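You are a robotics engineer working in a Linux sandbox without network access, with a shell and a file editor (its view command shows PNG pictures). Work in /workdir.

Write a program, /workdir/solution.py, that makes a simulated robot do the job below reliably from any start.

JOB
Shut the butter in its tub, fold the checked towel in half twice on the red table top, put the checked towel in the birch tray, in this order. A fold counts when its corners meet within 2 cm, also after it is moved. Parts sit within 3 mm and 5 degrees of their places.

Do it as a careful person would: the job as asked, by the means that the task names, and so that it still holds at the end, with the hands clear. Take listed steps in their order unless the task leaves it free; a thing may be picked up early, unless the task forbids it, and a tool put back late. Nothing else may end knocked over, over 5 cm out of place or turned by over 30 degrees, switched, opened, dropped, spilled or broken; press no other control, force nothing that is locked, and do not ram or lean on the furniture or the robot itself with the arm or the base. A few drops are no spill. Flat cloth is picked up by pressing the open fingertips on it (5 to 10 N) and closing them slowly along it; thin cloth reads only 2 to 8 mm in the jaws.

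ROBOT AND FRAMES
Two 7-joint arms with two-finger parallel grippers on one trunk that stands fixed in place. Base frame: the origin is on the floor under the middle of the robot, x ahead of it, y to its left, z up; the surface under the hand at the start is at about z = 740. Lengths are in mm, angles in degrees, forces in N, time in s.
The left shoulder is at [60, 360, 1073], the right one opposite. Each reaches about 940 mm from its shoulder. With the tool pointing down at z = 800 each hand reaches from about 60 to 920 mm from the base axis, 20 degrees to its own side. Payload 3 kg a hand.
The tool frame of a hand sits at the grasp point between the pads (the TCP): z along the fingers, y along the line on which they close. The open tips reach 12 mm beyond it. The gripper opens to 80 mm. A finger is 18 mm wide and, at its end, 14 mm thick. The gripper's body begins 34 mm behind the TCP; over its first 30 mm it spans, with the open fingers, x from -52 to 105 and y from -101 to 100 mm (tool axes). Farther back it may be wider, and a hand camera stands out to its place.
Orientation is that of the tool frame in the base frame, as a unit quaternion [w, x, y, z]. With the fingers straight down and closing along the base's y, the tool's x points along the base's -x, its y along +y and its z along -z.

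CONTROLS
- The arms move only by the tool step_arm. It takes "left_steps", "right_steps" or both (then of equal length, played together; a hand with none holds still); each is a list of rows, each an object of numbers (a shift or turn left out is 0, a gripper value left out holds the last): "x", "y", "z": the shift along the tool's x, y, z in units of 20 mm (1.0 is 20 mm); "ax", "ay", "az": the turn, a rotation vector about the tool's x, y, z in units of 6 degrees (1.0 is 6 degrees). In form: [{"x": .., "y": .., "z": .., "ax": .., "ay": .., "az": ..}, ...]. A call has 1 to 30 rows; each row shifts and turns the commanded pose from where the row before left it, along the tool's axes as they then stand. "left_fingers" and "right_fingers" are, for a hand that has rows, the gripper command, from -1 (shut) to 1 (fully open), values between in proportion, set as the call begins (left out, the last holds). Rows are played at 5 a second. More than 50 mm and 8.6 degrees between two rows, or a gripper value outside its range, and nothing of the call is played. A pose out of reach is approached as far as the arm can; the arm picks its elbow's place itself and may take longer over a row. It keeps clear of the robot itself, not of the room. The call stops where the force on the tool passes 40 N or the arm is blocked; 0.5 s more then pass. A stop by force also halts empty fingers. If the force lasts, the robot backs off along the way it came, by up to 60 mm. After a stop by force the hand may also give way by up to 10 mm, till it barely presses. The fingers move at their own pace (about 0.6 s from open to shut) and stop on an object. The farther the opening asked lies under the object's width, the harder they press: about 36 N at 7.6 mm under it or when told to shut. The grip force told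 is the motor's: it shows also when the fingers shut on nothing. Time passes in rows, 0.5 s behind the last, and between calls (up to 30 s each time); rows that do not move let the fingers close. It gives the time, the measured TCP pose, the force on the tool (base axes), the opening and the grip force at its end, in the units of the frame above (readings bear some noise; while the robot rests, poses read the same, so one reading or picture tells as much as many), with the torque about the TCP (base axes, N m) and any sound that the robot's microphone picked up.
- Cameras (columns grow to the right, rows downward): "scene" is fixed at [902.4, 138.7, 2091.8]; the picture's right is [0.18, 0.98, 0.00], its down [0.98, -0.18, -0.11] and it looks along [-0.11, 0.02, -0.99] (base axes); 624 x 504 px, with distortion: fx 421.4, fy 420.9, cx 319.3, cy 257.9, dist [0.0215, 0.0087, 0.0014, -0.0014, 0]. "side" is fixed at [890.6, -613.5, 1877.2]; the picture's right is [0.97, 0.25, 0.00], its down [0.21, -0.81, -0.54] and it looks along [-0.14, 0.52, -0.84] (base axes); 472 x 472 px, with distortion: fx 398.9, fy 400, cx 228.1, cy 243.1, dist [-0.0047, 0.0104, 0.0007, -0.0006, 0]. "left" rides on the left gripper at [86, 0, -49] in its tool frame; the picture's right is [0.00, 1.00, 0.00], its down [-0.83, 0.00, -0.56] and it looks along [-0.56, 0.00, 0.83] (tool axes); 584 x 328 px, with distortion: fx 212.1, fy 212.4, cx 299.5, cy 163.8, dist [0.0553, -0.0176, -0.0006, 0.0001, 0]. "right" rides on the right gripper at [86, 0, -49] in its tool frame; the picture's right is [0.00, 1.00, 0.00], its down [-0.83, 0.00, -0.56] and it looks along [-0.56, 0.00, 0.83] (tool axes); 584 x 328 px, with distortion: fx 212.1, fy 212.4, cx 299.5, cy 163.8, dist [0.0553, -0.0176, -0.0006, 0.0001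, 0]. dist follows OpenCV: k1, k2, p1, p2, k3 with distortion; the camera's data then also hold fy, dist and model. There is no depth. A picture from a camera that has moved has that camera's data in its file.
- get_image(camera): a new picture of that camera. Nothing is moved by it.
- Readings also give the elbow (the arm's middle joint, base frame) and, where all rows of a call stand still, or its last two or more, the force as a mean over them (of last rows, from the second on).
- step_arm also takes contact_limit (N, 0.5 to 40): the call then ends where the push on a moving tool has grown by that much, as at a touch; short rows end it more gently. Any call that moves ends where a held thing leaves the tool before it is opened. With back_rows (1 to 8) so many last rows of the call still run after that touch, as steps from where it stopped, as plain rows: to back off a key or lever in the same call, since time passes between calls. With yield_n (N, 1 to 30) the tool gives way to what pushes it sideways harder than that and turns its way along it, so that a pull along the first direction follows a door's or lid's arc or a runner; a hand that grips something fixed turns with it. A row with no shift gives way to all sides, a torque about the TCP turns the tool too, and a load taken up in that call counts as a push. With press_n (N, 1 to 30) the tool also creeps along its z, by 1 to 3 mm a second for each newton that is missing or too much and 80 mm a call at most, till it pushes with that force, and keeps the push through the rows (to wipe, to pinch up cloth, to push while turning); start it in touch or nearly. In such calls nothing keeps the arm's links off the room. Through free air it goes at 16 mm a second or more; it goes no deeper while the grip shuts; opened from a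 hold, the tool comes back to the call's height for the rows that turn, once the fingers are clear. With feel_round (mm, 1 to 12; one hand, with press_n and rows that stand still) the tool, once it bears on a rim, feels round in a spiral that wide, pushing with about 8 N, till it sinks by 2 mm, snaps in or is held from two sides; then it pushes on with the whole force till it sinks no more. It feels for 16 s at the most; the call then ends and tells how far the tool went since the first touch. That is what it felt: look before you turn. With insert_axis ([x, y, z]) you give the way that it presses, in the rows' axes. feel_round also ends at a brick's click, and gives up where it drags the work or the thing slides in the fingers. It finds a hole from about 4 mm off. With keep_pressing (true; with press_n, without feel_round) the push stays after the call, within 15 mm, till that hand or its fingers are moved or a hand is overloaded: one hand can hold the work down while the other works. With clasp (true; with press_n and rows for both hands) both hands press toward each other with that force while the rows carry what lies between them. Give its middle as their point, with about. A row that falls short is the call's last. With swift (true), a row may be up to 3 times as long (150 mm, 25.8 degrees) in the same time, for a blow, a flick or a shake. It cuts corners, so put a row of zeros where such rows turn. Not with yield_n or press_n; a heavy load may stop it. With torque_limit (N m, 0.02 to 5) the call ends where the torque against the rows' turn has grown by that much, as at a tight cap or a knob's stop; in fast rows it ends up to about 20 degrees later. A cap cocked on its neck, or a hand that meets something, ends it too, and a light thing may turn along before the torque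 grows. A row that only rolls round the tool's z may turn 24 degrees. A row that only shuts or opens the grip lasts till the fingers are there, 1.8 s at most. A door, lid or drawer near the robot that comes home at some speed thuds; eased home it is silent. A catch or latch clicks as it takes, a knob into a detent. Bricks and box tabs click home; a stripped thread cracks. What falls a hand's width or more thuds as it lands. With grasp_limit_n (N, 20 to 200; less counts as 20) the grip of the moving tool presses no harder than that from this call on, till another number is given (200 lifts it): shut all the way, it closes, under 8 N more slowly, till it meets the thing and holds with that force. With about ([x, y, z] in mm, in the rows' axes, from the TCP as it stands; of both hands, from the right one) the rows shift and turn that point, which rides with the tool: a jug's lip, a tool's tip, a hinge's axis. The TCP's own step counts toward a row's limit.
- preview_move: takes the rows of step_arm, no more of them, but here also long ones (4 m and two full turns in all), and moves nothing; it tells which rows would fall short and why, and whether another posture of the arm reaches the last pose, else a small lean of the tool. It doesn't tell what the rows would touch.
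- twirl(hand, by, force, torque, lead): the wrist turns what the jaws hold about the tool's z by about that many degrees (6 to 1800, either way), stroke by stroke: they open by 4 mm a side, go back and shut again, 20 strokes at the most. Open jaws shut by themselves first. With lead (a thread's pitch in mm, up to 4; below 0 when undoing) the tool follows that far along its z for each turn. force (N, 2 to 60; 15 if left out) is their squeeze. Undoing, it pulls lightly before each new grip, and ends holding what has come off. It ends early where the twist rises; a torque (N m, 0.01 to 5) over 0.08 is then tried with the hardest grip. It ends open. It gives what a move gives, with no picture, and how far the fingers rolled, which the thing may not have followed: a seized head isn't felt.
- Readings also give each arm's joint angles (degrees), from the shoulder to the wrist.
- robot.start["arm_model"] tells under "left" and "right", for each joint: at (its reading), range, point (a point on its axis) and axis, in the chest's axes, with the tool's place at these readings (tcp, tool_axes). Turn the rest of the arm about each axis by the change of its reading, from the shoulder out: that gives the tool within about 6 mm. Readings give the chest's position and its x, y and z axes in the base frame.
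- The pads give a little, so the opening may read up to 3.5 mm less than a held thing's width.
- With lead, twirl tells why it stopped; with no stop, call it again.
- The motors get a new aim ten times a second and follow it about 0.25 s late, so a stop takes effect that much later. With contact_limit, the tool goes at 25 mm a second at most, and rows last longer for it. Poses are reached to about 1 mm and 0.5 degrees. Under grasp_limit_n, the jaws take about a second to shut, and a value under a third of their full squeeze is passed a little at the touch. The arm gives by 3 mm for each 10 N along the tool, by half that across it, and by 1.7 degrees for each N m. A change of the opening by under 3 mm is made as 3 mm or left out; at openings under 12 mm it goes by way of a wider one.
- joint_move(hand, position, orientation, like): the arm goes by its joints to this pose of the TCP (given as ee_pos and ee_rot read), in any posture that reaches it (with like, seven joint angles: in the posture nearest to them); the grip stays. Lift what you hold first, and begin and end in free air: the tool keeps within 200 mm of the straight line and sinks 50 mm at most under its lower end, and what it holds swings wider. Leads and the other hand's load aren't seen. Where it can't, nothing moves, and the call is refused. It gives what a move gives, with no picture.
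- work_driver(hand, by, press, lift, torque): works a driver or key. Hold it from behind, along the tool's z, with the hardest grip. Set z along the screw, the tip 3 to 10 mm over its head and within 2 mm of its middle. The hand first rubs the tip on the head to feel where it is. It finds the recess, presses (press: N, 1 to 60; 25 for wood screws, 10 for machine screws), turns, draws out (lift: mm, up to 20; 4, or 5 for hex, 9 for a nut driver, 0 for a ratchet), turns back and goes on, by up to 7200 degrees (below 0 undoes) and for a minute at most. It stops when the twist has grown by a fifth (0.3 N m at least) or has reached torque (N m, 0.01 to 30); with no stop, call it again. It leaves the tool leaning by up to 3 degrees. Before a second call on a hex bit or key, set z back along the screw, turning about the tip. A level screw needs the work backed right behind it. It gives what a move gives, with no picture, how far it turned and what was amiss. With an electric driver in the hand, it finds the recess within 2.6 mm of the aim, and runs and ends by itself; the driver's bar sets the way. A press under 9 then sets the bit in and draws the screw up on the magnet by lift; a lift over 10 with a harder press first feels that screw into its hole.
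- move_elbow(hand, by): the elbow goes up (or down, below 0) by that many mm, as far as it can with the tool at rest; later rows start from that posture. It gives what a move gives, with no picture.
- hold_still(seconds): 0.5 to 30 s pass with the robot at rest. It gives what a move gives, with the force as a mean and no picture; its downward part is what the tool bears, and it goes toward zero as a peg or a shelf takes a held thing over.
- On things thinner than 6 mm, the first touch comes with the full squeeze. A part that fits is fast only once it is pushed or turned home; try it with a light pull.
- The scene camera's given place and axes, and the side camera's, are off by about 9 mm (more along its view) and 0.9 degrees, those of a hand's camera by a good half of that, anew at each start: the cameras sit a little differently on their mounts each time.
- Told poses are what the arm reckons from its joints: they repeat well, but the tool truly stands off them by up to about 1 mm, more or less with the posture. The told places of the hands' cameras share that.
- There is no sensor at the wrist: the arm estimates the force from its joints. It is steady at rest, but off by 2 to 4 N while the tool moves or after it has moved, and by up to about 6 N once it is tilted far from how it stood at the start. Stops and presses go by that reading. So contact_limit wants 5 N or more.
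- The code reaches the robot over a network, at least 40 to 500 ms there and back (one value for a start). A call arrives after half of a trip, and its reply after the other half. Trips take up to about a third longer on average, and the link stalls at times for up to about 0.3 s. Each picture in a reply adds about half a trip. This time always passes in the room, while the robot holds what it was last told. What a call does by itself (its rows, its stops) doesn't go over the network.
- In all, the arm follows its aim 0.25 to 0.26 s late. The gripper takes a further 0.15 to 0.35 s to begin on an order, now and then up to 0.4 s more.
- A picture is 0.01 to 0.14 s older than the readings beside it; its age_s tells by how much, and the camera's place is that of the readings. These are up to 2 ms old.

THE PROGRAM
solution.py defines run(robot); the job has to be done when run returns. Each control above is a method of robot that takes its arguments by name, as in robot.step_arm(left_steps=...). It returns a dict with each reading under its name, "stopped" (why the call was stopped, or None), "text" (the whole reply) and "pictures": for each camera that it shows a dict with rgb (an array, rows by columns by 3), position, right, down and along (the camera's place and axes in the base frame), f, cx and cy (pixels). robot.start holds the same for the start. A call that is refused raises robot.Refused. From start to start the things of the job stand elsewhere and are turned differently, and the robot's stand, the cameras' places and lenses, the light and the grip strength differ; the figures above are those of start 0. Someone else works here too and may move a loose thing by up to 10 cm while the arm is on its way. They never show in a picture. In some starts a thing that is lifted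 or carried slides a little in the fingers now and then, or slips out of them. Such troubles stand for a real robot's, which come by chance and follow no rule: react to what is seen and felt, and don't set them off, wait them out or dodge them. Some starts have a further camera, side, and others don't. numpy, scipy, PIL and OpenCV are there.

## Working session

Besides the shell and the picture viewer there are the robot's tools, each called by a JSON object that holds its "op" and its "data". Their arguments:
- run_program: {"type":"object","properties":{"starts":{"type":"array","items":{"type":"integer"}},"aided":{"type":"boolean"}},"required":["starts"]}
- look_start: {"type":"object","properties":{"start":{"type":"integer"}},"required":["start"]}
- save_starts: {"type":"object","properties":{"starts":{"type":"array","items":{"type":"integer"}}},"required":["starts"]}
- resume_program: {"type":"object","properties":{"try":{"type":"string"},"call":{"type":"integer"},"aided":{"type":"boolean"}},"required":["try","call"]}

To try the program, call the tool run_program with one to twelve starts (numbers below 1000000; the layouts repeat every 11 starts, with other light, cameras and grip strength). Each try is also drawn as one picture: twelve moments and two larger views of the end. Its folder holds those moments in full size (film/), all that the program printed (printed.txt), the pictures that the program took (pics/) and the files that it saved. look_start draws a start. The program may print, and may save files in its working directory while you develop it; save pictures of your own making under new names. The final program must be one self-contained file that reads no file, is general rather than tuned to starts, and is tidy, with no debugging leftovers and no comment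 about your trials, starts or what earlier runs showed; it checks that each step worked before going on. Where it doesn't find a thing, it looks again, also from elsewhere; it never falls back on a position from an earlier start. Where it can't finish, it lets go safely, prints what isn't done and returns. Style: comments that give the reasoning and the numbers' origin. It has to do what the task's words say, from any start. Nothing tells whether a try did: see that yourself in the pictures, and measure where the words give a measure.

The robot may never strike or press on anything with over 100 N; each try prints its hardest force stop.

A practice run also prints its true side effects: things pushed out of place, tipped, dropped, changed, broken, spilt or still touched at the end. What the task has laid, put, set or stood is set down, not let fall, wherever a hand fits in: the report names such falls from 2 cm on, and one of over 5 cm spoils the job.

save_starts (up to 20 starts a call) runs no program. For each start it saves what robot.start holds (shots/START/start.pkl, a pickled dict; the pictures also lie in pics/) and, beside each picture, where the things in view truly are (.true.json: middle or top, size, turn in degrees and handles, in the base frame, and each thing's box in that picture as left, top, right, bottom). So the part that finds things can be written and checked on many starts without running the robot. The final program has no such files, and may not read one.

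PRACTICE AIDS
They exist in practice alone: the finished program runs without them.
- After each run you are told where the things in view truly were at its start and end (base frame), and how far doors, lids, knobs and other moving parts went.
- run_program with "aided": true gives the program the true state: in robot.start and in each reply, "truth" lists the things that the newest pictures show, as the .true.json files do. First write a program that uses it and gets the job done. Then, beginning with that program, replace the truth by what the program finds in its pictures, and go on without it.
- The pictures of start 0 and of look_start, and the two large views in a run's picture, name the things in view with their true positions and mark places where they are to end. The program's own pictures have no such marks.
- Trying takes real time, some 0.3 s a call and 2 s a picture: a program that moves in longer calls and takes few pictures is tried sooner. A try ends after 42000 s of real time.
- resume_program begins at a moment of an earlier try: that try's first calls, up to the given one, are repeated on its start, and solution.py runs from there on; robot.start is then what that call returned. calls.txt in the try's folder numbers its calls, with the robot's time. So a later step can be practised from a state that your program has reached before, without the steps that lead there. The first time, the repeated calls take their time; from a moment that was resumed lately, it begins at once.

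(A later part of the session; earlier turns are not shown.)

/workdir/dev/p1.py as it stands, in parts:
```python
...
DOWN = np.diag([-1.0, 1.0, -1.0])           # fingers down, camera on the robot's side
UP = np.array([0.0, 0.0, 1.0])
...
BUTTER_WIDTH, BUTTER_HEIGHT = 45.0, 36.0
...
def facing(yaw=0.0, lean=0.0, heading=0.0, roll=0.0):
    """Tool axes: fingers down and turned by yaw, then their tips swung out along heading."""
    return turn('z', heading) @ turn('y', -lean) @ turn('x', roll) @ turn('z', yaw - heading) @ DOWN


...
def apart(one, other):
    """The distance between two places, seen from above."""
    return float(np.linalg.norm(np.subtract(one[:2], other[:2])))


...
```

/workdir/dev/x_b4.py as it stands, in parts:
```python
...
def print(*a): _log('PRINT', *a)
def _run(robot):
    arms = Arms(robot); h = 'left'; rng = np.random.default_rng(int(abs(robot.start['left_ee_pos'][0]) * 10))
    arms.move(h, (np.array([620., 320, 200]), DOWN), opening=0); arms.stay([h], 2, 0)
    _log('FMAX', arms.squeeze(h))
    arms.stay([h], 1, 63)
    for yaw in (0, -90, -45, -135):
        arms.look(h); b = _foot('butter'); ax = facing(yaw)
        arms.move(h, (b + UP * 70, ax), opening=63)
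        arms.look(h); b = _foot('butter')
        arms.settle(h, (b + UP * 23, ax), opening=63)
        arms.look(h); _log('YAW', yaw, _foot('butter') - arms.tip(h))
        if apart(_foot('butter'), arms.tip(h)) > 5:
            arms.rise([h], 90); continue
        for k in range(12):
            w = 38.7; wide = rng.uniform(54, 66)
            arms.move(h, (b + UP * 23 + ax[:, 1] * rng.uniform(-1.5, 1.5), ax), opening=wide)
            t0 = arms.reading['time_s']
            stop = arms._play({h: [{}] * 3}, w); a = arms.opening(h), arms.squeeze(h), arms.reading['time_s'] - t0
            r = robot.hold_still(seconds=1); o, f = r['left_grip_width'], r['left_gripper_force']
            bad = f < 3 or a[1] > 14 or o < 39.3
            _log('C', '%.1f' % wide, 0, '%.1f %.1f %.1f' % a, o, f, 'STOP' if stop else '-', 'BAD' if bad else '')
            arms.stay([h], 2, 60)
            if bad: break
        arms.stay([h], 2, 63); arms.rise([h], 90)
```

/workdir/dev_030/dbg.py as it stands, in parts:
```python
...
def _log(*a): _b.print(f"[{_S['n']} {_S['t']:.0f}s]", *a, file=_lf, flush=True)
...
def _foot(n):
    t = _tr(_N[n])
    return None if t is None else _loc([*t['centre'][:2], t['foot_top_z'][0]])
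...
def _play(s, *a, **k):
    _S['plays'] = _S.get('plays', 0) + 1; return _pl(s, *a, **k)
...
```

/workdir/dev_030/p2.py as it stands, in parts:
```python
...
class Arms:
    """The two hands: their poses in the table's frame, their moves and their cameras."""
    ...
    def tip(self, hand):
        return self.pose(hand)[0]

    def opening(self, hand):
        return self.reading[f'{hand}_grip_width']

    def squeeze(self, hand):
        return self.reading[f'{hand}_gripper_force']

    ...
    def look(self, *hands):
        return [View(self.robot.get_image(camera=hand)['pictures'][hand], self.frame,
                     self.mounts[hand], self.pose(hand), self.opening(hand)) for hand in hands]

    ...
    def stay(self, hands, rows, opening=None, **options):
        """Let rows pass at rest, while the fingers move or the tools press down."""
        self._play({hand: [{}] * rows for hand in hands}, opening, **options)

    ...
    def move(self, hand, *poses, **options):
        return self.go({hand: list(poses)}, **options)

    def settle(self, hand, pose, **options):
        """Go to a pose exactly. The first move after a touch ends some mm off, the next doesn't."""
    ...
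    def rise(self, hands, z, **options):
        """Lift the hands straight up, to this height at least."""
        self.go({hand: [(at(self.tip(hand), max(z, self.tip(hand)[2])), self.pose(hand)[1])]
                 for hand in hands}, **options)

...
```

```bash
cd /workdir; head -16 runs/037_start47/calls.txt | cut -c1-200; cat runs/037_start47/log.txt | cut -c1-200 | head -8; cat dev/x_b.py | head -40
```

```text
1 1.6 s step_arm
2 2.6 s step_arm
3 4.2 s step_arm
4 4.3 s get_image
5 6.0 s step_arm
6 6.1 s get_image
7 7.3 s step_arm
8 7.4 s get_image
9 9.0 s step_arm
10 10.8 s step_arm
11 12.4 s hold_still
12 13.8 s step_arm
13 14.8 s step_arm
14 16.0 s step_arm
15 16.1 s get_image
16 19.3 s step_arm
[2 3s] FMAX 31.7
[8 7s] YAW 0 [ -0.4   0.6 -22.8]
[10 11s] STOP stopped in row 3 (left hand): the held thing left  [('left', [592.6, 306.1, 783.2], [-0.2, -1.8, 0.7])]
[11 12s] C 55.6 0 35.6 23.7 1.8 38.9 0.0 STOP BAD
[19 21s] YAW -90 [ -0.2   0.  -23.3]
[21 23s] STOP stopped in row 3 (left hand): the held thing left  [('left', [592.9, 305.9, 783.4], [-0.4, -0.5, 3.2])]
[22 25s] C 61.1 0 33.5 18.4 1.5 38.9 0.1 STOP BAD
[30 33s] YAW -45 [  0.8   0.  -23.5]
def run(robot):
    def B(r):
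        return [(t['centre'], t['yaw'], t['tilt']) for t in r.get('truth') or [] if 'pat' in t['name']]
    r = robot.twirl(hand='left', by=-6, force=4, lead=-1)
    print(r['time_s'], r['left_grip_width'], r['left_gripper_force'], r['left_ee_pos'], r['stopped'], r['text'].splitlines()[-2:])
    r = robot.hold_still(seconds=1); print(r['left_grip_width'], r['left_gripper_force'])
    r = robot.get_image(camera='left'); print(B(r))
    r = robot.step_arm(left_steps=[{}] * 2, left_fingers=0.5); print(r['left_grip_width'])
```

```bash
cd /workdir; cat > dev/x_b5.py <<'EOF'
import numpy as np
def run(robot):
    f = lambda w: w / 40 - 1
    for w, wide in PLAN:
        r = robot.step_arm(left_steps=[{}], left_fingers=f(wide), **OPT); t0 = r['time_s']; o0 = r['left_grip_width']
        r = robot.step_arm(left_steps=[{}] * 3, left_fingers=f(w), **OPT)
        a = r['left_grip_width'], r['left_gripper_force'], round(r['time_s'] - t0, 1), 'S' if r['stopped'] else ''
        r = robot.hold_still(seconds=1)
        print(w, o0, a, r['left_grip_width'], r['left_gripper_force'])
        if r['left_gripper_force'] < 1 or a[1] > 14: break
    robot.step_arm(left_steps=[{}], left_fingers=f(60))
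EOF
(cat dev/x_b5.py; echo "OPT = dict(grasp_limit_n=20); PLAN = [(39.5, 56), (39.5, 55.6), (39.5, 55.3), (39.5, 50), (39.5, 47), (38.7, 56), (38.7, 55.6), (38.7, 47), (40.3, 56), (40.3, 55.6), (40.3, 47), (41.5, 56), (41.5, 55.6), (42.5, 56), (42.5, 55.6)]") > solution.py
```

```text
(no output)
```

{"op": "resume_program", "data": {"try": "037_start47", "call": 8}}

```text
start 47: the program ran to its end; ended at 28 s after 13 calls; force stops 0; side effects: fresh butter broken; picture: runs/038_start47/film.png
truly, at the start (base frame, mm): butter tub middle [850.0, 339.0, 770.0], turned -54.0 degrees; fluted butter pat middle [592.0, 304.0, 766.0], turned -72.0 degrees; butter tub lid middle [711.0, 342.0, 759.0], turned -90.0 degrees; checked towel middle [780.0, -5.0, 742.0], its own corners [[631.0, -233.0, 741.0], [929.0, -232.0, 741.0], [933.0, 224.0, 741.0], [625.0, 224.0, 741.0]], 98% lying open; red table top top [820.0, -55.0, 740.0], turned -90.0 degrees; birch tray top [765.0, -398.0, 745.0], turned -99.0 degrees; round butter board middle [592.0, 304.0, 744.0], turned -72.0 degrees; birch tray middle [765.0, -398.0, 754.0], turned -99.0 degrees
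truly, at the end (base frame, mm): butter tub middle [850.0, 339.0, 770.0], turned -54.0 degrees; fluted butter pat middle [590.0, 303.0, 766.0], turned -80.0 degrees; butter tub lid middle [711.0, 342.0, 759.0], turned -90.0 degrees; checked towel middle [780.0, -5.0, 742.0], its own corners [[631.0, -233.0, 741.0], [929.0, -232.0, 741.0], [933.0, 224.0, 741.0], [625.0, 224.0, 741.0]], 98% lying open; red table top top [820.0, -55.0, 740.0], turned -90.0 degrees; birch tray top [765.0, -398.0, 745.0], turned -99.0 degrees; round butter board middle [592.0, 304.0, 744.0], turned -72.0 degrees; birch tray middle [765.0, -398.0, 754.0], turned -99.0 degrees
39.5 55.6 (40.8, 10.0, 2.0, '') 40.8 10.5
39.5 55.9 (40.8, 10.8, 2.0, '') 40.8 10.3
39.5 55.6 (40.8, 9.8, 2.0, '') 40.8 9.5
39.5 50.0 (39.2, 0.0, 2.1, 'S') 39.2 0.4
```

```bash
cd /workdir; cat > solution.py <<'EOF'
import numpy as np
def run(robot):
    f = lambda w: w / 40 - 1
    out = []
    rng = np.random.default_rng(1)
    for d in np.arange(2.6, 7.3, 0.2):
        wide = rng.uniform(57, 64)
        r = robot.step_arm(left_steps=[{}], left_fingers=f(wide)); W = r['left_grip_width']
        r = robot.step_arm(left_steps=[{}] * 3, left_fingers=f(W - d))
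        out.append('%.1f:%.1f|%.1f:%.1f' % (wide, W, d, W - r['left_grip_width']))
    print(' '.join(out))
EOF
```

```text
(no output)
```

{"op": "resume_program", "data": {"try": "037_start47", "call": 8}}

```text
start 47: the program ran to its end; ended at 69 s after 48 calls; force stops 0; side effects: none; picture: runs/039_start47/film.png
truly, at the start (base frame, mm): butter tub middle [850.0, 339.0, 770.0], turned -54.0 degrees; fluted butter pat middle [592.0, 304.0, 766.0], turned -72.0 degrees; butter tub lid middle [711.0, 342.0, 759.0], turned -90.0 degrees; checked towel middle [780.0, -5.0, 742.0], its own corners [[631.0, -233.0, 741.0], [929.0, -232.0, 741.0], [933.0, 224.0, 741.0], [625.0, 224.0, 741.0]], 98% lying open; red table top top [820.0, -55.0, 740.0], turned -90.0 degrees; birch tray top [765.0, -398.0, 745.0], turned -99.0 degrees; round butter board middle [592.0, 304.0, 744.0], turned -72.0 degrees; birch tray middle [765.0, -398.0, 754.0], turned -99.0 degrees
truly, at the end (base frame, mm): butter tub middle [850.0, 339.0, 770.0], turned -54.0 degrees; fluted butter pat middle [592.0, 304.0, 766.0], turned -72.0 degrees; butter tub lid middle [711.0, 342.0, 759.0], turned -90.0 degrees; checked towel middle [780.0, -5.0, 742.0], its own corners [[631.0, -233.0, 741.0], [929.0, -232.0, 741.0], [933.0, 224.0, 741.0], [625.0, 224.0, 741.0]], 98% lying open; red table top top [820.0, -55.0, 740.0], turned -90.0 degrees; birch tray top [765.0, -398.0, 745.0], turned -99.0 degrees; round butter board middle [592.0, 304.0, 744.0], turned -72.0 degrees; birch tray middle [765.0, -398.0, 754.0], turned -99.0 degrees
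60.6:60.5|2.6:3.0 63.7:63.5|2.8:3.0 58.0:57.5|3.0:3.2 63.6:63.5|3.2:3.0 59.2:60.5|3.4:3.0 60.0:60.5|3.6:4.1 62.8:62.4|3.8:4.1 59.9:58.3|4.0:4.0 60.8:60.5|4.2:4.1 57.2:56.4|4.4:4.0 62.3:62.4|4.6:4.9 60.8:60.5|4.8:5.1 59.3:59.4|5.0:5.1 62.5:62.4|5.2:4.9 59.1:57.5|5.4:5.1 60.2:60.5|5.6:6.2 57.9:57.5|5.8:6.2 59.8:59.4|6.0:5.9 58.4:58.3|6.2:5.9 58.8:58.3|6.4:7.0 62.3:62.4|6.6:7.0 59.0:59.4|6.8:7.0 60.4:60.5|7.0:7.0 63.9:63.5|7.2:7.1
```

```bash
cd /workdir; cp dev/final_a.py solution.py; grep -h -m1 close_on_butter runs/02[0-9]_*/log.txt runs/030_*/log.txt runs/031_*/log.txt 2>/dev/null | awk '{print $(NF-1)"/"$NF}' | sort | tr '\n' ' '; echo; grep -h "PRINT" runs/02[3-9]_*/log.txt runs/030_*/log.txt | grep -i "butter" | cut -c1-120 | sed 's/^\[[^]]*\]//' | sort | uniq -c; grep -H "holds_butter False" runs/02[0-9]_*/log.txt runs/030_*/log.txt | cut -c1-150
```

```text
39.1/3.8 40.2/16.2 40.3/3.5 41.6/4.3 41.9/4.8 42.0/3.6 42.0/3.7 42.0/4.0 42.0/4.5 42.0/5.0 42.1/3.3 42.1/3.7 42.1/3.8 42.1/4.1 42.1/4.2 42.1/4.4 42.1/4.4 42.2/3.0 42.2/3.4 42.2/3.6 42.2/3.8 42.2/4.1 42.3/3.9 42.3/4.0 42.3/4.3 42.4/3.0 42.4/4.1 42.4/4.3 42.5/3.5 42.5/3.6 42.5/3.7 43.0/1.6 43.0/1.8 43.0/2.0 43.2/1.6 43.2/1.7 43.3/2.0 43.5/1.5 43.5/1.5 
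     22  PRINT Done: put the butter in the tub.
      2  PRINT Setback: the butter isn't between the fingers.
      3  PRINT Setback: the butter isn't in the tub.grep: runs/030_*/log.txt: No such file or directory
grep: runs/030_*/log.txt: No such file or directory
```

```bash
cd /workdir; python3 - <<'EOF'
s = open('dev/x_b4.py').read()
old = s[s.index("            w = 38.7"):s.index("            t0 =")]
new = '''            arms.move(h, (b + UP * 23 + ax[:, 1] * rng.uniform(-1.5, 1.5), ax), opening=rng.uniform(60, 75))
            arms.stay([h], 1, 48); wide = arms.opening(h)
            w = wide - round(wide - 39.9) - 0.3
'''
s = s.replace(old, new).replace("'%.1f' % wide, 0,", "'%.1f' % wide, '%.1f' % w,").replace("            arms.stay([h], 2, 60)\n", "            arms.stay([h], 1, 80 if k % 3 == 0 else 60)\n").replace("o < 39.3", "o < w + 0.5")
open('dev/x_b6.py', 'w').write(s)
EOF
cat dev/x_b6.py | tail -16; cat dev/p[1-4].py dev/dbg.py dev/x_b6.py > solution.py
```

```text
        arms.settle(h, (b + UP * 23, ax), opening=63)
        arms.look(h); _log('YAW', yaw, _foot('butter') - arms.tip(h))
        if apart(_foot('butter'), arms.tip(h)) > 5:
            arms.rise([h], 90); continue
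        for k in range(12):
            arms.move(h, (b + UP * 23 + ax[:, 1] * rng.uniform(-1.5, 1.5), ax), opening=rng.uniform(60, 75))
            arms.stay([h], 1, 48); wide = arms.opening(h)
            w = wide - round(wide - 39.9) - 0.3
            t0 = arms.reading['time_s']
            stop = arms._play({h: [{}] * 3}, w); a = arms.opening(h), arms.squeeze(h), arms.reading['time_s'] - t0
            r = robot.hold_still(seconds=1); o, f = r['left_grip_width'], r['left_gripper_force']
            bad = f < 3 or a[1] > 14 or o < w + 0.5
            _log('C', '%.1f' % wide, '%.1f' % w, '%.1f %.1f %.1f' % a, o, f, 'STOP' if stop else '-', 'BAD' if bad else '')
            arms.stay([h], 1, 80 if k % 3 == 0 else 60)
            if bad: break
        arms.stay([h], 2, 63); arms.rise([h], 90)
```

{"op": "run_program", "data": {"starts": [12,22,25,43,47,56,107,37], "aided": true}}

```text
start 12: the program ran to its end; ended at 366 s after 271 calls; force stops 0; side effects: none; picture: runs/040_start12/film.png
truly, at the start (base frame, mm): butter tub middle [860.0, 335.0, 770.0], turned -53.0 degrees; fluted butter pat middle [580.0, 341.0, 766.0], turned -80.0 degrees; butter tub lid middle [719.0, 302.0, 759.0], turned -82.0 degrees; checked towel middle [780.0, -5.0, 742.0], its own corners [[631.0, -233.0, 741.0], [929.0, -232.0, 741.0], [933.0, 224.0, 741.0], [625.0, 224.0, 741.0]], 98% lying open; red table top top [820.0, -55.0, 740.0], turned -90.0 degrees; birch tray top [810.0, -401.0, 745.0], turned -84.0 degrees; round butter board middle [580.0, 341.0, 744.0], turned -80.0 degrees; birch tray middle [810.0, -401.0, 754.0], turned -84.0 degrees
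truly, at the end (base frame, mm): butter tub middle [860.0, 335.0, 770.0], turned -53.0 degrees; fluted butter pat middle [579.0, 340.0, 766.0], turned -82.0 degrees; butter tub lid middle [719.0, 302.0, 759.0], turned -82.0 degrees; checked towel middle [780.0, -5.0, 742.0], its own corners [[631.0, -233.0, 741.0], [929.0, -232.0, 741.0], [933.0, 224.0, 741.0], [625.0, 224.0, 741.0]], 98% lying open; red table top top [820.0, -55.0, 740.0], turned -90.0 degrees; birch tray top [810.0, -401.0, 745.0], turned -84.0 degrees; round butter board middle [580.0, 340.0, 744.0], turned -80.0 degrees; birch tray middle [810.0, -401.0, 754.0], turned -84.0 degrees

start 22: the program ran to its end; ended at 62 s after 54 calls; force stops 0; side effects: fresh butter broken; picture: runs/040_start22/film.png
truly, at the start (base frame, mm): butter tub middle [840.0, 356.0, 770.0], turned -112.0 degrees; fluted butter pat middle [579.0, 287.0, 766.0], turned -77.0 degrees; butter tub lid middle [704.0, 378.0, 759.0], turned -96.0 degrees; checked towel middle [780.0, -5.0, 742.0], its own corners [[631.0, -233.0, 741.0], [929.0, -232.0, 741.0], [933.0, 224.0, 741.0], [625.0, 224.0, 741.0]], 98% lying open; red table top top [820.0, -55.0, 740.0], turned -90.0 degrees; birch tray top [799.0, -399.0, 745.0], turned -93.0 degrees; birch tray middle [799.0, -399.0, 754.0], turned -93.0 degrees
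truly, at the end (base frame, mm): butter tub middle [840.0, 356.0, 770.0], turned -112.0 degrees; fluted butter pat middle [582.0, 284.0, 766.0], turned -75.0 degrees; butter tub lid middle [704.0, 378.0, 759.0], turned -96.0 degrees; checked towel middle [780.0, -5.0, 742.0], its own corners [[631.0, -233.0, 741.0], [929.0, -232.0, 741.0], [933.0, 224.0, 741.0], [625.0, 224.0, 741.0]], 98% lying open; red table top top [820.0, -55.0, 740.0], turned -90.0 degrees; birch tray top [799.0, -399.0, 745.0], turned -93.0 degrees; round butter board middle [579.0, 287.0, 744.0], turned -77.0 degrees; birch tray middle [799.0, -399.0, 754.0], turned -93.0 degrees

start 25: the program ran to its end; ended at 426 s after 271 calls; force stops 0; side effects: none; picture: runs/040_start25/film.png
truly, at the start (base frame, mm): butter tub middle [850.0, 339.0, 770.0], turned -54.0 degrees; fluted butter pat middle [592.0, 304.0, 766.0], turned -72.0 degrees; butter tub lid middle [711.0, 342.0, 759.0], turned -90.0 degrees; checked towel middle [780.0, -5.0, 742.0], its own corners [[631.0, -233.0, 741.0], [929.0, -232.0, 741.0], [933.0, 224.0, 741.0], [625.0, 224.0, 741.0]], 98% lying open; red table top top [820.0, -55.0, 740.0], turned -90.0 degrees; birch tray top [765.0, -398.0, 745.0], turned -99.0 degrees; birch tray middle [765.0, -398.0, 754.0], turned -99.0 degrees
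truly, at the end (base frame, mm): butter tub middle [850.0, 339.0, 770.0], turned -54.0 degrees; fluted butter pat middle [593.0, 303.0, 766.0], turned -72.0 degrees; butter tub lid middle [711.0, 342.0, 759.0], turned -90.0 degrees; checked towel middle [780.0, -5.0, 742.0], its own corners [[631.0, -233.0, 741.0], [929.0, -232.0, 741.0], [933.0, 224.0, 741.0], [625.0, 224.0, 741.0]], 98% lying open; red table top top [820.0, -55.0, 740.0], turned -90.0 degrees; birch tray top [765.0, -398.0, 745.0], turned -99.0 degrees; round butter board middle [592.0, 304.0, 744.0], turned -72.0 degrees; birch tray middle [765.0, -398.0, 754.0], turned -99.0 degrees

start 43: the program ran to its end; ended at 205 s after 131 calls; force stops 0; side effects: fresh butter broken; picture: runs/040_start43/film.png
truly, at the start (base frame, mm): butter tub middle [851.0, 370.0, 770.0], turned -109.0 degrees; fluted butter pat middle [590.0, 354.0, 766.0], turned -101.0 degrees; butter tub lid middle [724.0, 372.0, 759.0], turned -87.0 degrees; checked towel middle [780.0, -5.0, 742.0], its own corners [[631.0, -233.0, 741.0], [929.0, -232.0, 741.0], [933.0, 224.0, 741.0], [625.0, 224.0, 741.0]], 98% lying open; red table top top [820.0, -55.0, 740.0], turned -90.0 degrees; birch tray top [769.0, -416.0, 745.0], turned -88.0 degrees; round butter board middle [590.0, 354.0, 744.0], turned -101.0 degrees; birch tray middle [769.0, -416.0, 754.0], turned -88.0 degrees
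truly, at the end (base frame, mm): butter tub middle [851.0, 370.0, 770.0], turned -109.0 degrees; fluted butter pat middle [589.0, 357.0, 766.0], turned -105.0 degrees; butter tub lid middle [724.0, 372.0, 759.0], turned -87.0 degrees; checked towel middle [780.0, -5.0, 742.0], its own corners [[631.0, -233.0, 741.0], [929.0, -232.0, 741.0], [933.0, 224.0, 741.0], [625.0, 224.0, 741.0]], 98% lying open; red table top top [820.0, -55.0, 740.0], turned -90.0 degrees; birch tray top [769.0, -416.0, 745.0], turned -88.0 degrees; round butter board middle [590.0, 354.0, 744.0], turned -101.0 degrees; birch tray middle [769.0, -416.0, 754.0], turned -88.0 degrees

start 47: the program ran to its end; ended at 59 s after 52 calls; force stops 0; side effects: fresh butter broken; picture: runs/040_start47/film.png
truly, at the start (base frame, mm): butter tub middle [850.0, 339.0, 770.0], turned -54.0 degrees; fluted butter pat middle [592.0, 304.0, 766.0], turned -72.0 degrees; butter tub lid middle [711.0, 342.0, 759.0], turned -90.0 degrees; checked towel middle [780.0, -5.0, 742.0], its own corners [[631.0, -233.0, 741.0], [929.0, -232.0, 741.0], [933.0, 224.0, 741.0], [625.0, 224.0, 741.0]], 98% lying open; red table top top [820.0, -55.0, 740.0], turned -90.0 degrees; birch tray top [765.0, -398.0, 745.0], turned -99.0 degrees; round butter board middle [592.0, 304.0, 744.0], turned -72.0 degrees; birch tray middle [765.0, -398.0, 754.0], turned -99.0 degrees
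truly, at the end (base frame, mm): butter tub middle [850.0, 339.0, 770.0], turned -54.0 degrees; fluted butter pat middle [592.0, 302.0, 766.0], turned -62.0 degrees; butter tub lid middle [711.0, 342.0, 759.0], turned -90.0 degrees; checked towel middle [780.0, -5.0, 742.0], its own corners [[631.0, -233.0, 741.0], [929.0, -232.0, 741.0], [933.0, 224.0, 741.0], [625.0, 224.0, 741.0]], 98% lying open; red table top top [820.0, -55.0, 740.0], turned -90.0 degrees; birch tray top [765.0, -398.0, 745.0], turned -99.0 degrees; round butter board middle [592.0, 304.0, 744.0], turned -72.0 degrees; birch tray middle [765.0, -398.0, 754.0], turned -99.0 degrees

start 56: the program ran to its end; ended at 161 s after 118 calls; force stops 0; side effects: fresh butter broken; picture: runs/040_start56/film.png
truly, at the start (base frame, mm): butter tub middle [860.0, 335.0, 770.0], turned -53.0 degrees; fluted butter pat middle [580.0, 341.0, 766.0], turned -80.0 degrees; butter tub lid middle [719.0, 302.0, 759.0], turned -82.0 degrees; checked towel middle [780.0, -5.0, 742.0], its own corners [[631.0, -233.0, 741.0], [929.0, -232.0, 741.0], [933.0, 224.0, 741.0], [625.0, 224.0, 741.0]], 98% lying open; red table top top [820.0, -55.0, 740.0], turned -90.0 degrees; birch tray top [810.0, -401.0, 745.0], turned -84.0 degrees; round butter board middle [580.0, 341.0, 744.0], turned -80.0 degrees; birch tray middle [810.0, -401.0, 754.0], turned -84.0 degrees
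truly, at the end (base frame, mm): butter tub middle [860.0, 335.0, 770.0], turned -53.0 degrees; fluted butter pat middle [585.0, 341.0, 766.0], turned -88.0 degrees; butter tub lid middle [719.0, 302.0, 759.0], turned -82.0 degrees; checked towel middle [780.0, -5.0, 742.0], its own corners [[631.0, -233.0, 741.0], [929.0, -232.0, 741.0], [933.0, 224.0, 741.0], [625.0, 224.0, 741.0]], 98% lying open; red table top top [820.0, -55.0, 740.0], turned -90.0 degrees; birch tray top [810.0, -401.0, 745.0], turned -84.0 degrees; round butter board middle [580.0, 341.0, 744.0], turned -80.0 degrees; birch tray middle [810.0, -401.0, 754.0], turned -84.0 degrees

start 107: the program ran to its end; ended at 64 s after 51 calls; force stops 0; side effects: fresh butter broken; picture: runs/040_start107/film.png
truly, at the start (base frame, mm): butter tub middle [862.0, 368.0, 770.0], turned -68.0 degrees; fluted butter pat middle [590.0, 306.0, 766.0], turned -119.0 degrees; butter tub lid middle [729.0, 362.0, 759.0], turned -79.0 degrees; checked towel middle [780.0, -5.0, 742.0], its own corners [[631.0, -233.0, 741.0], [929.0, -232.0, 741.0], [933.0, 224.0, 741.0], [625.0, 224.0, 741.0]], 98% lying open; red table top top [820.0, -55.0, 740.0], turned -90.0 degrees; birch tray top [692.0, -371.0, 745.0], turned -87.0 degrees; round butter board middle [590.0, 306.0, 744.0], turned -119.0 degrees; birch tray middle [692.0, -371.0, 754.0], turned -87.0 degrees
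truly, at the end (base frame, mm): butter tub middle [862.0, 368.0, 770.0], turned -68.0 degrees; fluted butter pat middle [590.0, 307.0, 766.0], turned -117.0 degrees; butter tub lid middle [729.0, 362.0, 759.0], turned -79.0 degrees; checked towel middle [780.0, -5.0, 742.0], its own corners [[631.0, -233.0, 741.0], [929.0, -232.0, 741.0], [933.0, 224.0, 741.0], [625.0, 224.0, 741.0]], 98% lying open; red table top top [820.0, -55.0, 740.0], turned -90.0 degrees; birch tray top [692.0, -371.0, 745.0], turned -87.0 degrees; round butter board middle [590.0, 306.0, 744.0], turned -119.0 degrees; birch tray middle [692.0, -371.0, 754.0], turned -87.0 degrees

start 37: the program ran to its end; ended at 400 s after 271 calls; force stops 0; side effects: none; picture: runs/040_start37/film.png
truly, at the start (base frame, mm): butter tub middle [853.0, 336.0, 770.0], turned -69.0 degrees; fluted butter pat middle [583.0, 374.0, 766.0], turned -94.0 degrees; butter tub lid middle [711.0, 365.0, 759.0], turned -83.0 degrees; checked towel middle [780.0, -5.0, 742.0], its own corners [[631.0, -233.0, 741.0], [929.0, -232.0, 741.0], [933.0, 224.0, 741.0], [625.0, 224.0, 741.0]], 98% lying open; red table top top [820.0, -55.0, 740.0], turned -90.0 degrees; birch tray top [728.0, -390.0, 745.0], turned -76.0 degrees; round butter board middle [583.0, 374.0, 744.0], turned -94.0 degrees; birch tray middle [728.0, -390.0, 754.0], turned -76.0 degrees
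truly, at the end (base frame, mm): butter tub middle [853.0, 336.0, 770.0], turned -69.0 degrees; fluted butter pat middle [580.0, 375.0, 766.0], turned -99.0 degrees; butter tub lid middle [711.0, 365.0, 759.0], turned -83.0 degrees; checked towel middle [780.0, -5.0, 742.0], its own corners [[631.0, -233.0, 741.0], [929.0, -232.0, 741.0], [933.0, 224.0, 741.0], [625.0, 224.0, 741.0]], 98% lying open; red table top top [820.0, -55.0, 740.0], turned -90.0 degrees; birch tray top [728.0, -390.0, 745.0], turned -76.0 degrees; round butter board middle [583.0, 374.0, 744.0], turned -94.0 degrees; birch tray middle [728.0, -390.0, 754.0], turned -76.0 degrees
```

```bash
cd /workdir; cp dev/final_a.py solution.py; for d in runs/040_start{22,43,47,56,107}; do echo "== $d $(grep FMAX $d/log.txt | awk '{print $NF}')"; grep -E '\] (C|YAW) ' $d/log.txt | awk '{ if ($3=="YAW") printf("\n  Y:"); else printf(" %s>%s/%.0f%s%s", $5, $9, $10, ($11=="STOP"?"S":""), ($12=="BAD"?"!B("$6","$7")":"")) }'; echo; done | cut -c1-300
```

```text
== runs/040_start22 28.1

  Y: 39.6>39.8/2S!B(39.5,0.5)
  Y: 39.6>39.8/0S!B(36.1,21.8)
  Y: 39.3>37.5/3!B(37.5,2.6)
  Y: 39.6>38.1/3!B(38.1,3.3)
== runs/040_start43 33.9

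  Y: 40.0>41.0/9 39.8>41.6/7 39.3>41.3/8 40.0>39.7/1S!B(39.4,0.1)
  Y: 39.5>41.3/7 39.8>41.6/7 39.3>41.3/8 40.0>41.6/6 39.2>40.8/10 39.5>40.8/10 39.5>40.8/10 39.5>41.3/7 40.0>41.0/8 39.8>40.8/10 39.5>40.8/9 39.5>40.8/10
  Y: 39.5>39.2/5!B(39.2,5.2)
  Y: 39.8>40.5/5S 39.2>39.7/7 39.5>39.4/0S!B(35.4,23.8)
== runs/040_start47 31.7

  Y: 40.0>40.5/0S!B(37.0,26.3)
  Y: 39.8>40.0/0S!B(34.8,18.7)
  Y: 39.5>40.0/0!B(40.0,0.1)
  Y: 39.5>40.0/0!B(40.0,0.1)
== runs/040_start56 23.4

  Y: 39.5>40.6/8 39.3>40.9/8 39.5>40.6/8 39.3>40.6/9 39.3>40.9/7 39.5>40.6/8 39.3>40.9/8 39.5>40.9/7 39.5>40.9/6 39.8>41.2/6 39.8>40.6/3S 39.3>39.7/0S!B(35.7,17.5)
  Y: 39.3>40.6/8 39.3>40.9/7 39.8>40.3/2S!B(40.0,0.7)
  Y: 40.1>38.6/2!B(38.6,2.3)
  Y: 39.3>39.4/0S!B(35.7,19.2)
== runs/040_start107 30.9

  Y: 39.2>39.5/0S!B(34.4,19.2)
  Y: 39.4>39.1/0S!B(36.3,24.6)
  Y: 39.8>40.1/0!B(40.1,0.0)
  Y: 39.8>40.1/0!B(40.1,0.2)
```

```bash
cd /workdir; cat > dev/x_b7.py <<'EOF'

# ---- experiment: light grips whose last stroke ends under the opening asked
def print(*a): _log('PRINT', *a)
def _close(arms, h):
    steps = []; opening = BUTTER_WIDTH + 0.6
    for _ in range(10):
        arms.stay([h], 1, opening + 6); wide = arms.opening(h); t = arms.reading['time_s']
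        ask = wide - round(wide - opening) - 0.6
        stop = arms._play({h: [{}] * 3}, ask); dt = arms.reading['time_s'] - t; first = arms.opening(h)
        fs = [arms.squeeze(h)]
        for k in range(2): arms.stay([h], 1); fs.append(arms.squeeze(h))
        opening = arms.opening(h)
        steps.append('%.1f>%.1f:%.1f/%.1f%s%s' % (wide, ask, opening, np.mean(fs), '(%.1f)' % dt if dt > 2.2 else '', 'S' if stop else ''))
        if np.mean(fs) >= 1.1: break
    return ' '.join(steps)
def _run(robot):
    arms = Arms(robot); h = 'left'; rng = np.random.default_rng(int(abs(robot.start['left_ee_pos'][0]) * 10))
    arms.move(h, (np.array([620., 320, 200]), DOWN), opening=63)
    for yaw in (0, -90, -45, -135):
        arms.look(h); b = _foot('butter'); ax = facing(yaw)
        arms.move(h, (b + UP * 70, ax), opening=63)
        arms.look(h); b = _foot('butter')
        arms.settle(h, (b + UP * 23, ax), opening=63)
        arms.look(h)
        for k in range(5):
            b = _foot('butter'); p = arms.tip(h)
            if apart(b, p) > 5: _log('OFF', b - p); break
            g = _close(arms, h)
            arms.move(h, (p + UP * 12, ax), step=15)
            arms.move(h, *[(p + [x, 0, 12], ax) for x in (-15, 15) * 5 + (0,)], step=25)
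            robot.hold_still(seconds=3); arms.look(h)
            _log('G', g, '|', round((_foot('butter') - arms.tip(h))[2]))
            arms.move(h, (p + UP * 0.7, ax), step=6); arms.stay([h], 2, rng.uniform(60, 78))
            arms.move(h, (p, ax))
        arms.rise([h], 90)
EOF
cat dev/p[1-4].py dev/dbg.py dev/x_b7.py > solution.py
```

```text
(no output)
```

{"op": "run_program", "data": {"starts": [12,22,21,43,47,56,107,37], "aided": true}}

```text
start 12: the program ran to its end; ended at 396 s after 307 calls; force stops 0; side effects: none; picture: runs/041_start12/film.png
truly, at the start (base frame, mm): butter tub middle [860.0, 335.0, 770.0], turned -53.0 degrees; fluted butter pat middle [580.0, 341.0, 766.0], turned -80.0 degrees; butter tub lid middle [719.0, 302.0, 759.0], turned -82.0 degrees; checked towel middle [780.0, -5.0, 742.0], its own corners [[631.0, -233.0, 741.0], [929.0, -232.0, 741.0], [933.0, 224.0, 741.0], [625.0, 224.0, 741.0]], 98% lying open; red table top top [820.0, -55.0, 740.0], turned -90.0 degrees; birch tray top [810.0, -401.0, 745.0], turned -84.0 degrees; round butter board middle [580.0, 341.0, 744.0], turned -80.0 degrees; birch tray middle [810.0, -401.0, 754.0], turned -84.0 degrees
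truly, at the end (base frame, mm): butter tub middle [860.0, 335.0, 770.0], turned -53.0 degrees; fluted butter pat middle [590.0, 344.0, 766.0], turned -87.0 degrees; butter tub lid middle [719.0, 302.0, 759.0], turned -82.0 degrees; checked towel middle [780.0, -5.0, 742.0], its own corners [[631.0, -233.0, 741.0], [929.0, -232.0, 741.0], [933.0, 224.0, 741.0], [625.0, 224.0, 741.0]], 98% lying open; red table top top [820.0, -55.0, 740.0], turned -90.0 degrees; birch tray top [810.0, -401.0, 745.0], turned -84.0 degrees; round butter board middle [580.0, 341.0, 744.0], turned -80.0 degrees; birch tray middle [810.0, -401.0, 754.0], turned -84.0 degrees

start 22: the program ran to its end; ended at 587 s after 489 calls; force stops 0; side effects: none; picture: runs/041_start22/film.png
truly, at the start (base frame, mm): butter tub middle [840.0, 356.0, 770.0], turned -112.0 degrees; fluted butter pat middle [579.0, 287.0, 766.0], turned -77.0 degrees; butter tub lid middle [704.0, 378.0, 759.0], turned -96.0 degrees; checked towel middle [780.0, -5.0, 742.0], its own corners [[631.0, -233.0, 741.0], [929.0, -232.0, 741.0], [933.0, 224.0, 741.0], [625.0, 224.0, 741.0]], 98% lying open; red table top top [820.0, -55.0, 740.0], turned -90.0 degrees; birch tray top [799.0, -399.0, 745.0], turned -93.0 degrees; birch tray middle [799.0, -399.0, 754.0], turned -93.0 degrees
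truly, at the end (base frame, mm): butter tub middle [840.0, 356.0, 770.0], turned -112.0 degrees; fluted butter pat middle [588.0, 285.0, 765.0], turned -82.0 degrees; butter tub lid middle [704.0, 378.0, 759.0], turned -96.0 degrees; checked towel middle [780.0, -5.0, 742.0], its own corners [[631.0, -233.0, 741.0], [929.0, -232.0, 741.0], [933.0, 224.0, 741.0], [625.0, 224.0, 741.0]], 98% lying open; red table top top [820.0, -55.0, 740.0], turned -90.0 degrees; birch tray top [799.0, -399.0, 745.0], turned -93.0 degrees; round butter board middle [579.0, 287.0, 744.0], turned -77.0 degrees; birch tray middle [799.0, -399.0, 754.0], turned -93.0 degrees

start 21: the program ran to its end; ended at 466 s after 391 calls; force stops 0; side effects: none; picture: runs/041_start21/film.png
truly, at the start (base frame, mm): butter tub middle [851.0, 370.0, 770.0], turned -109.0 degrees; fluted butter pat middle [590.0, 354.0, 766.0], turned -101.0 degrees; butter tub lid middle [724.0, 372.0, 759.0], turned -87.0 degrees; checked towel middle [780.0, -5.0, 742.0], its own corners [[631.0, -233.0, 741.0], [929.0, -232.0, 741.0], [933.0, 224.0, 741.0], [625.0, 224.0, 741.0]], 98% lying open; red table top top [820.0, -55.0, 740.0], turned -90.0 degrees; birch tray top [769.0, -416.0, 745.0], turned -88.0 degrees; round butter board middle [590.0, 354.0, 744.0], turned -101.0 degrees; birch tray middle [769.0, -416.0, 754.0], turned -88.0 degrees
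truly, at the end (base frame, mm): butter tub middle [851.0, 370.0, 770.0], turned -109.0 degrees; fluted butter pat middle [609.0, 353.0, 766.0], turned -120.0 degrees; butter tub lid middle [724.0, 372.0, 759.0], turned -87.0 degrees; checked towel middle [780.0, -5.0, 742.0], its own corners [[631.0, -233.0, 741.0], [929.0, -232.0, 741.0], [933.0, 224.0, 741.0], [625.0, 224.0, 741.0]], 98% lying open; red table top top [820.0, -55.0, 740.0], turned -90.0 degrees; birch tray top [769.0, -416.0, 745.0], turned -88.0 degrees; round butter board middle [590.0, 354.0, 744.0], turned -101.0 degrees; birch tray middle [769.0, -416.0, 754.0], turned -88.0 degrees

start 43: the program ran to its end; ended at 957 s after 640 calls; force stops 0; side effects: none; picture: runs/041_start43/film.png
truly, at the start (base frame, mm): butter tub middle [851.0, 370.0, 770.0], turned -109.0 degrees; fluted butter pat middle [590.0, 354.0, 766.0], turned -101.0 degrees; butter tub lid middle [724.0, 372.0, 759.0], turned -87.0 degrees; checked towel middle [780.0, -5.0, 742.0], its own corners [[631.0, -233.0, 741.0], [929.0, -232.0, 741.0], [933.0, 224.0, 741.0], [625.0, 224.0, 741.0]], 98% lying open; red table top top [820.0, -55.0, 740.0], turned -90.0 degrees; birch tray top [769.0, -416.0, 745.0], turned -88.0 degrees; round butter board middle [590.0, 354.0, 744.0], turned -101.0 degrees; birch tray middle [769.0, -416.0, 754.0], turned -88.0 degrees
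truly, at the end (base frame, mm): butter tub middle [851.0, 370.0, 770.0], turned -109.0 degrees; fluted butter pat middle [588.0, 361.0, 766.0], turned -107.0 degrees; butter tub lid middle [724.0, 372.0, 759.0], turned -87.0 degrees; checked towel middle [780.0, -5.0, 742.0], its own corners [[631.0, -233.0, 741.0], [929.0, -232.0, 741.0], [933.0, 224.0, 741.0], [625.0, 224.0, 741.0]], 98% lying open; red table top top [820.0, -55.0, 740.0], turned -90.0 degrees; birch tray top [769.0, -416.0, 745.0], turned -88.0 degrees; round butter board middle [590.0, 354.0, 744.0], turned -101.0 degrees; birch tray middle [769.0, -416.0, 754.0], turned -88.0 degrees

start 47: the program ran to its end; ended at 525 s after 443 calls; force stops 0; side effects: none; picture: runs/041_start47/film.png
truly, at the start (base frame, mm): butter tub middle [850.0, 339.0, 770.0], turned -54.0 degrees; fluted butter pat middle [592.0, 304.0, 766.0], turned -72.0 degrees; butter tub lid middle [711.0, 342.0, 759.0], turned -90.0 degrees; checked towel middle [780.0, -5.0, 742.0], its own corners [[631.0, -233.0, 741.0], [929.0, -232.0, 741.0], [933.0, 224.0, 741.0], [625.0, 224.0, 741.0]], 98% lying open; red table top top [820.0, -55.0, 740.0], turned -90.0 degrees; birch tray top [765.0, -398.0, 745.0], turned -99.0 degrees; round butter board middle [592.0, 304.0, 744.0], turned -72.0 degrees; birch tray middle [765.0, -398.0, 754.0], turned -99.0 degrees
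truly, at the end (base frame, mm): butter tub middle [850.0, 339.0, 770.0], turned -54.0 degrees; fluted butter pat middle [603.0, 300.0, 765.0], turned -57.0 degrees; butter tub lid middle [711.0, 342.0, 759.0], turned -90.0 degrees; checked towel middle [780.0, -5.0, 742.0], its own corners [[631.0, -233.0, 741.0], [929.0, -232.0, 741.0], [933.0, 224.0, 741.0], [625.0, 224.0, 741.0]], 98% lying open; red table top top [820.0, -55.0, 740.0], turned -90.0 degrees; birch tray top [765.0, -398.0, 745.0], turned -99.0 degrees; round butter board middle [592.0, 304.0, 744.0], turned -72.0 degrees; birch tray middle [765.0, -398.0, 754.0], turned -99.0 degrees

start 56: the program ran to its end; ended at 526 s after 394 calls; force stops 0; side effects: none; picture: runs/041_start56/film.png
truly, at the start (base frame, mm): butter tub middle [860.0, 335.0, 770.0], turned -53.0 degrees; fluted butter pat middle [580.0, 341.0, 766.0], turned -80.0 degrees; butter tub lid middle [719.0, 302.0, 759.0], turned -82.0 degrees; checked towel middle [780.0, -5.0, 742.0], its own corners [[631.0, -233.0, 741.0], [929.0, -232.0, 741.0], [933.0, 224.0, 741.0], [625.0, 224.0, 741.0]], 98% lying open; red table top top [820.0, -55.0, 740.0], turned -90.0 degrees; birch tray top [810.0, -401.0, 745.0], turned -84.0 degrees; round butter board middle [580.0, 341.0, 744.0], turned -80.0 degrees; birch tray middle [810.0, -401.0, 754.0], turned -84.0 degrees
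truly, at the end (base frame, mm): butter tub middle [860.0, 335.0, 770.0], turned -53.0 degrees; fluted butter pat middle [588.0, 338.0, 765.0], turned -112.0 degrees; butter tub lid middle [719.0, 302.0, 759.0], turned -82.0 degrees; checked towel middle [780.0, -5.0, 742.0], its own corners [[631.0, -233.0, 741.0], [929.0, -232.0, 741.0], [933.0, 224.0, 741.0], [625.0, 224.0, 741.0]], 98% lying open; red table top top [820.0, -55.0, 740.0], turned -90.0 degrees; birch tray top [810.0, -401.0, 745.0], turned -84.0 degrees; round butter board middle [580.0, 341.0, 744.0], turned -80.0 degrees; birch tray middle [810.0, -401.0, 754.0], turned -84.0 degrees

start 107: the program ran to its end; ended at 648 s after 481 calls; force stops 0; side effects: none; picture: runs/041_start107/film.png
truly, at the start (base frame, mm): butter tub middle [862.0, 368.0, 770.0], turned -68.0 degrees; fluted butter pat middle [590.0, 306.0, 766.0], turned -119.0 degrees; butter tub lid middle [729.0, 362.0, 759.0], turned -79.0 degrees; checked towel middle [780.0, -5.0, 742.0], its own corners [[631.0, -233.0, 741.0], [929.0, -232.0, 741.0], [933.0, 224.0, 741.0], [625.0, 224.0, 741.0]], 98% lying open; red table top top [820.0, -55.0, 740.0], turned -90.0 degrees; birch tray top [692.0, -371.0, 745.0], turned -87.0 degrees; round butter board middle [590.0, 306.0, 744.0], turned -119.0 degrees; birch tray middle [692.0, -371.0, 754.0], turned -87.0 degrees
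truly, at the end (base frame, mm): butter tub middle [862.0, 368.0, 770.0], turned -68.0 degrees; fluted butter pat middle [592.0, 309.0, 766.0], turned -117.0 degrees; butter tub lid middle [729.0, 362.0, 759.0], turned -79.0 degrees; checked towel middle [780.0, -5.0, 742.0], its own corners [[631.0, -233.0, 741.0], [929.0, -232.0, 741.0], [933.0, 224.0, 741.0], [625.0, 224.0, 741.0]], 98% lying open; red table top top [820.0, -55.0, 740.0], turned -90.0 degrees; birch tray top [692.0, -371.0, 745.0], turned -87.0 degrees; round butter board middle [590.0, 306.0, 744.0], turned -119.0 degrees; birch tray middle [692.0, -371.0, 754.0], turned -87.0 degrees

start 37: the program ran to its end; ended at 502 s after 400 calls; force stops 0; side effects: none; picture: runs/041_start37/film.png
truly, at the start (base frame, mm): butter tub middle [853.0, 336.0, 770.0], turned -69.0 degrees; fluted butter pat middle [583.0, 374.0, 766.0], turned -94.0 degrees; butter tub lid middle [711.0, 365.0, 759.0], turned -83.0 degrees; checked towel middle [780.0, -5.0, 742.0], its own corners [[631.0, -233.0, 741.0], [929.0, -232.0, 741.0], [933.0, 224.0, 741.0], [625.0, 224.0, 741.0]], 98% lying open; red table top top [820.0, -55.0, 740.0], turned -90.0 degrees; birch tray top [728.0, -390.0, 745.0], turned -76.0 degrees; round butter board middle [583.0, 374.0, 744.0], turned -94.0 degrees; birch tray middle [728.0, -390.0, 754.0], turned -76.0 degrees
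truly, at the end (base frame, mm): butter tub middle [853.0, 336.0, 770.0], turned -69.0 degrees; fluted butter pat middle [603.0, 373.0, 765.0], turned -76.0 degrees; butter tub lid middle [711.0, 365.0, 759.0], turned -83.0 degrees; checked towel middle [780.0, -5.0, 742.0], its own corners [[631.0, -233.0, 741.0], [929.0, -232.0, 741.0], [933.0, 224.0, 741.0], [625.0, 224.0, 741.0]], 98% lying open; red table top top [820.0, -55.0, 740.0], turned -90.0 degrees; birch tray top [728.0, -390.0, 745.0], turned -76.0 degrees; round butter board middle [583.0, 374.0, 744.0], turned -94.0 degrees; birch tray middle [728.0, -390.0, 754.0], turned -76.0 degrees
```

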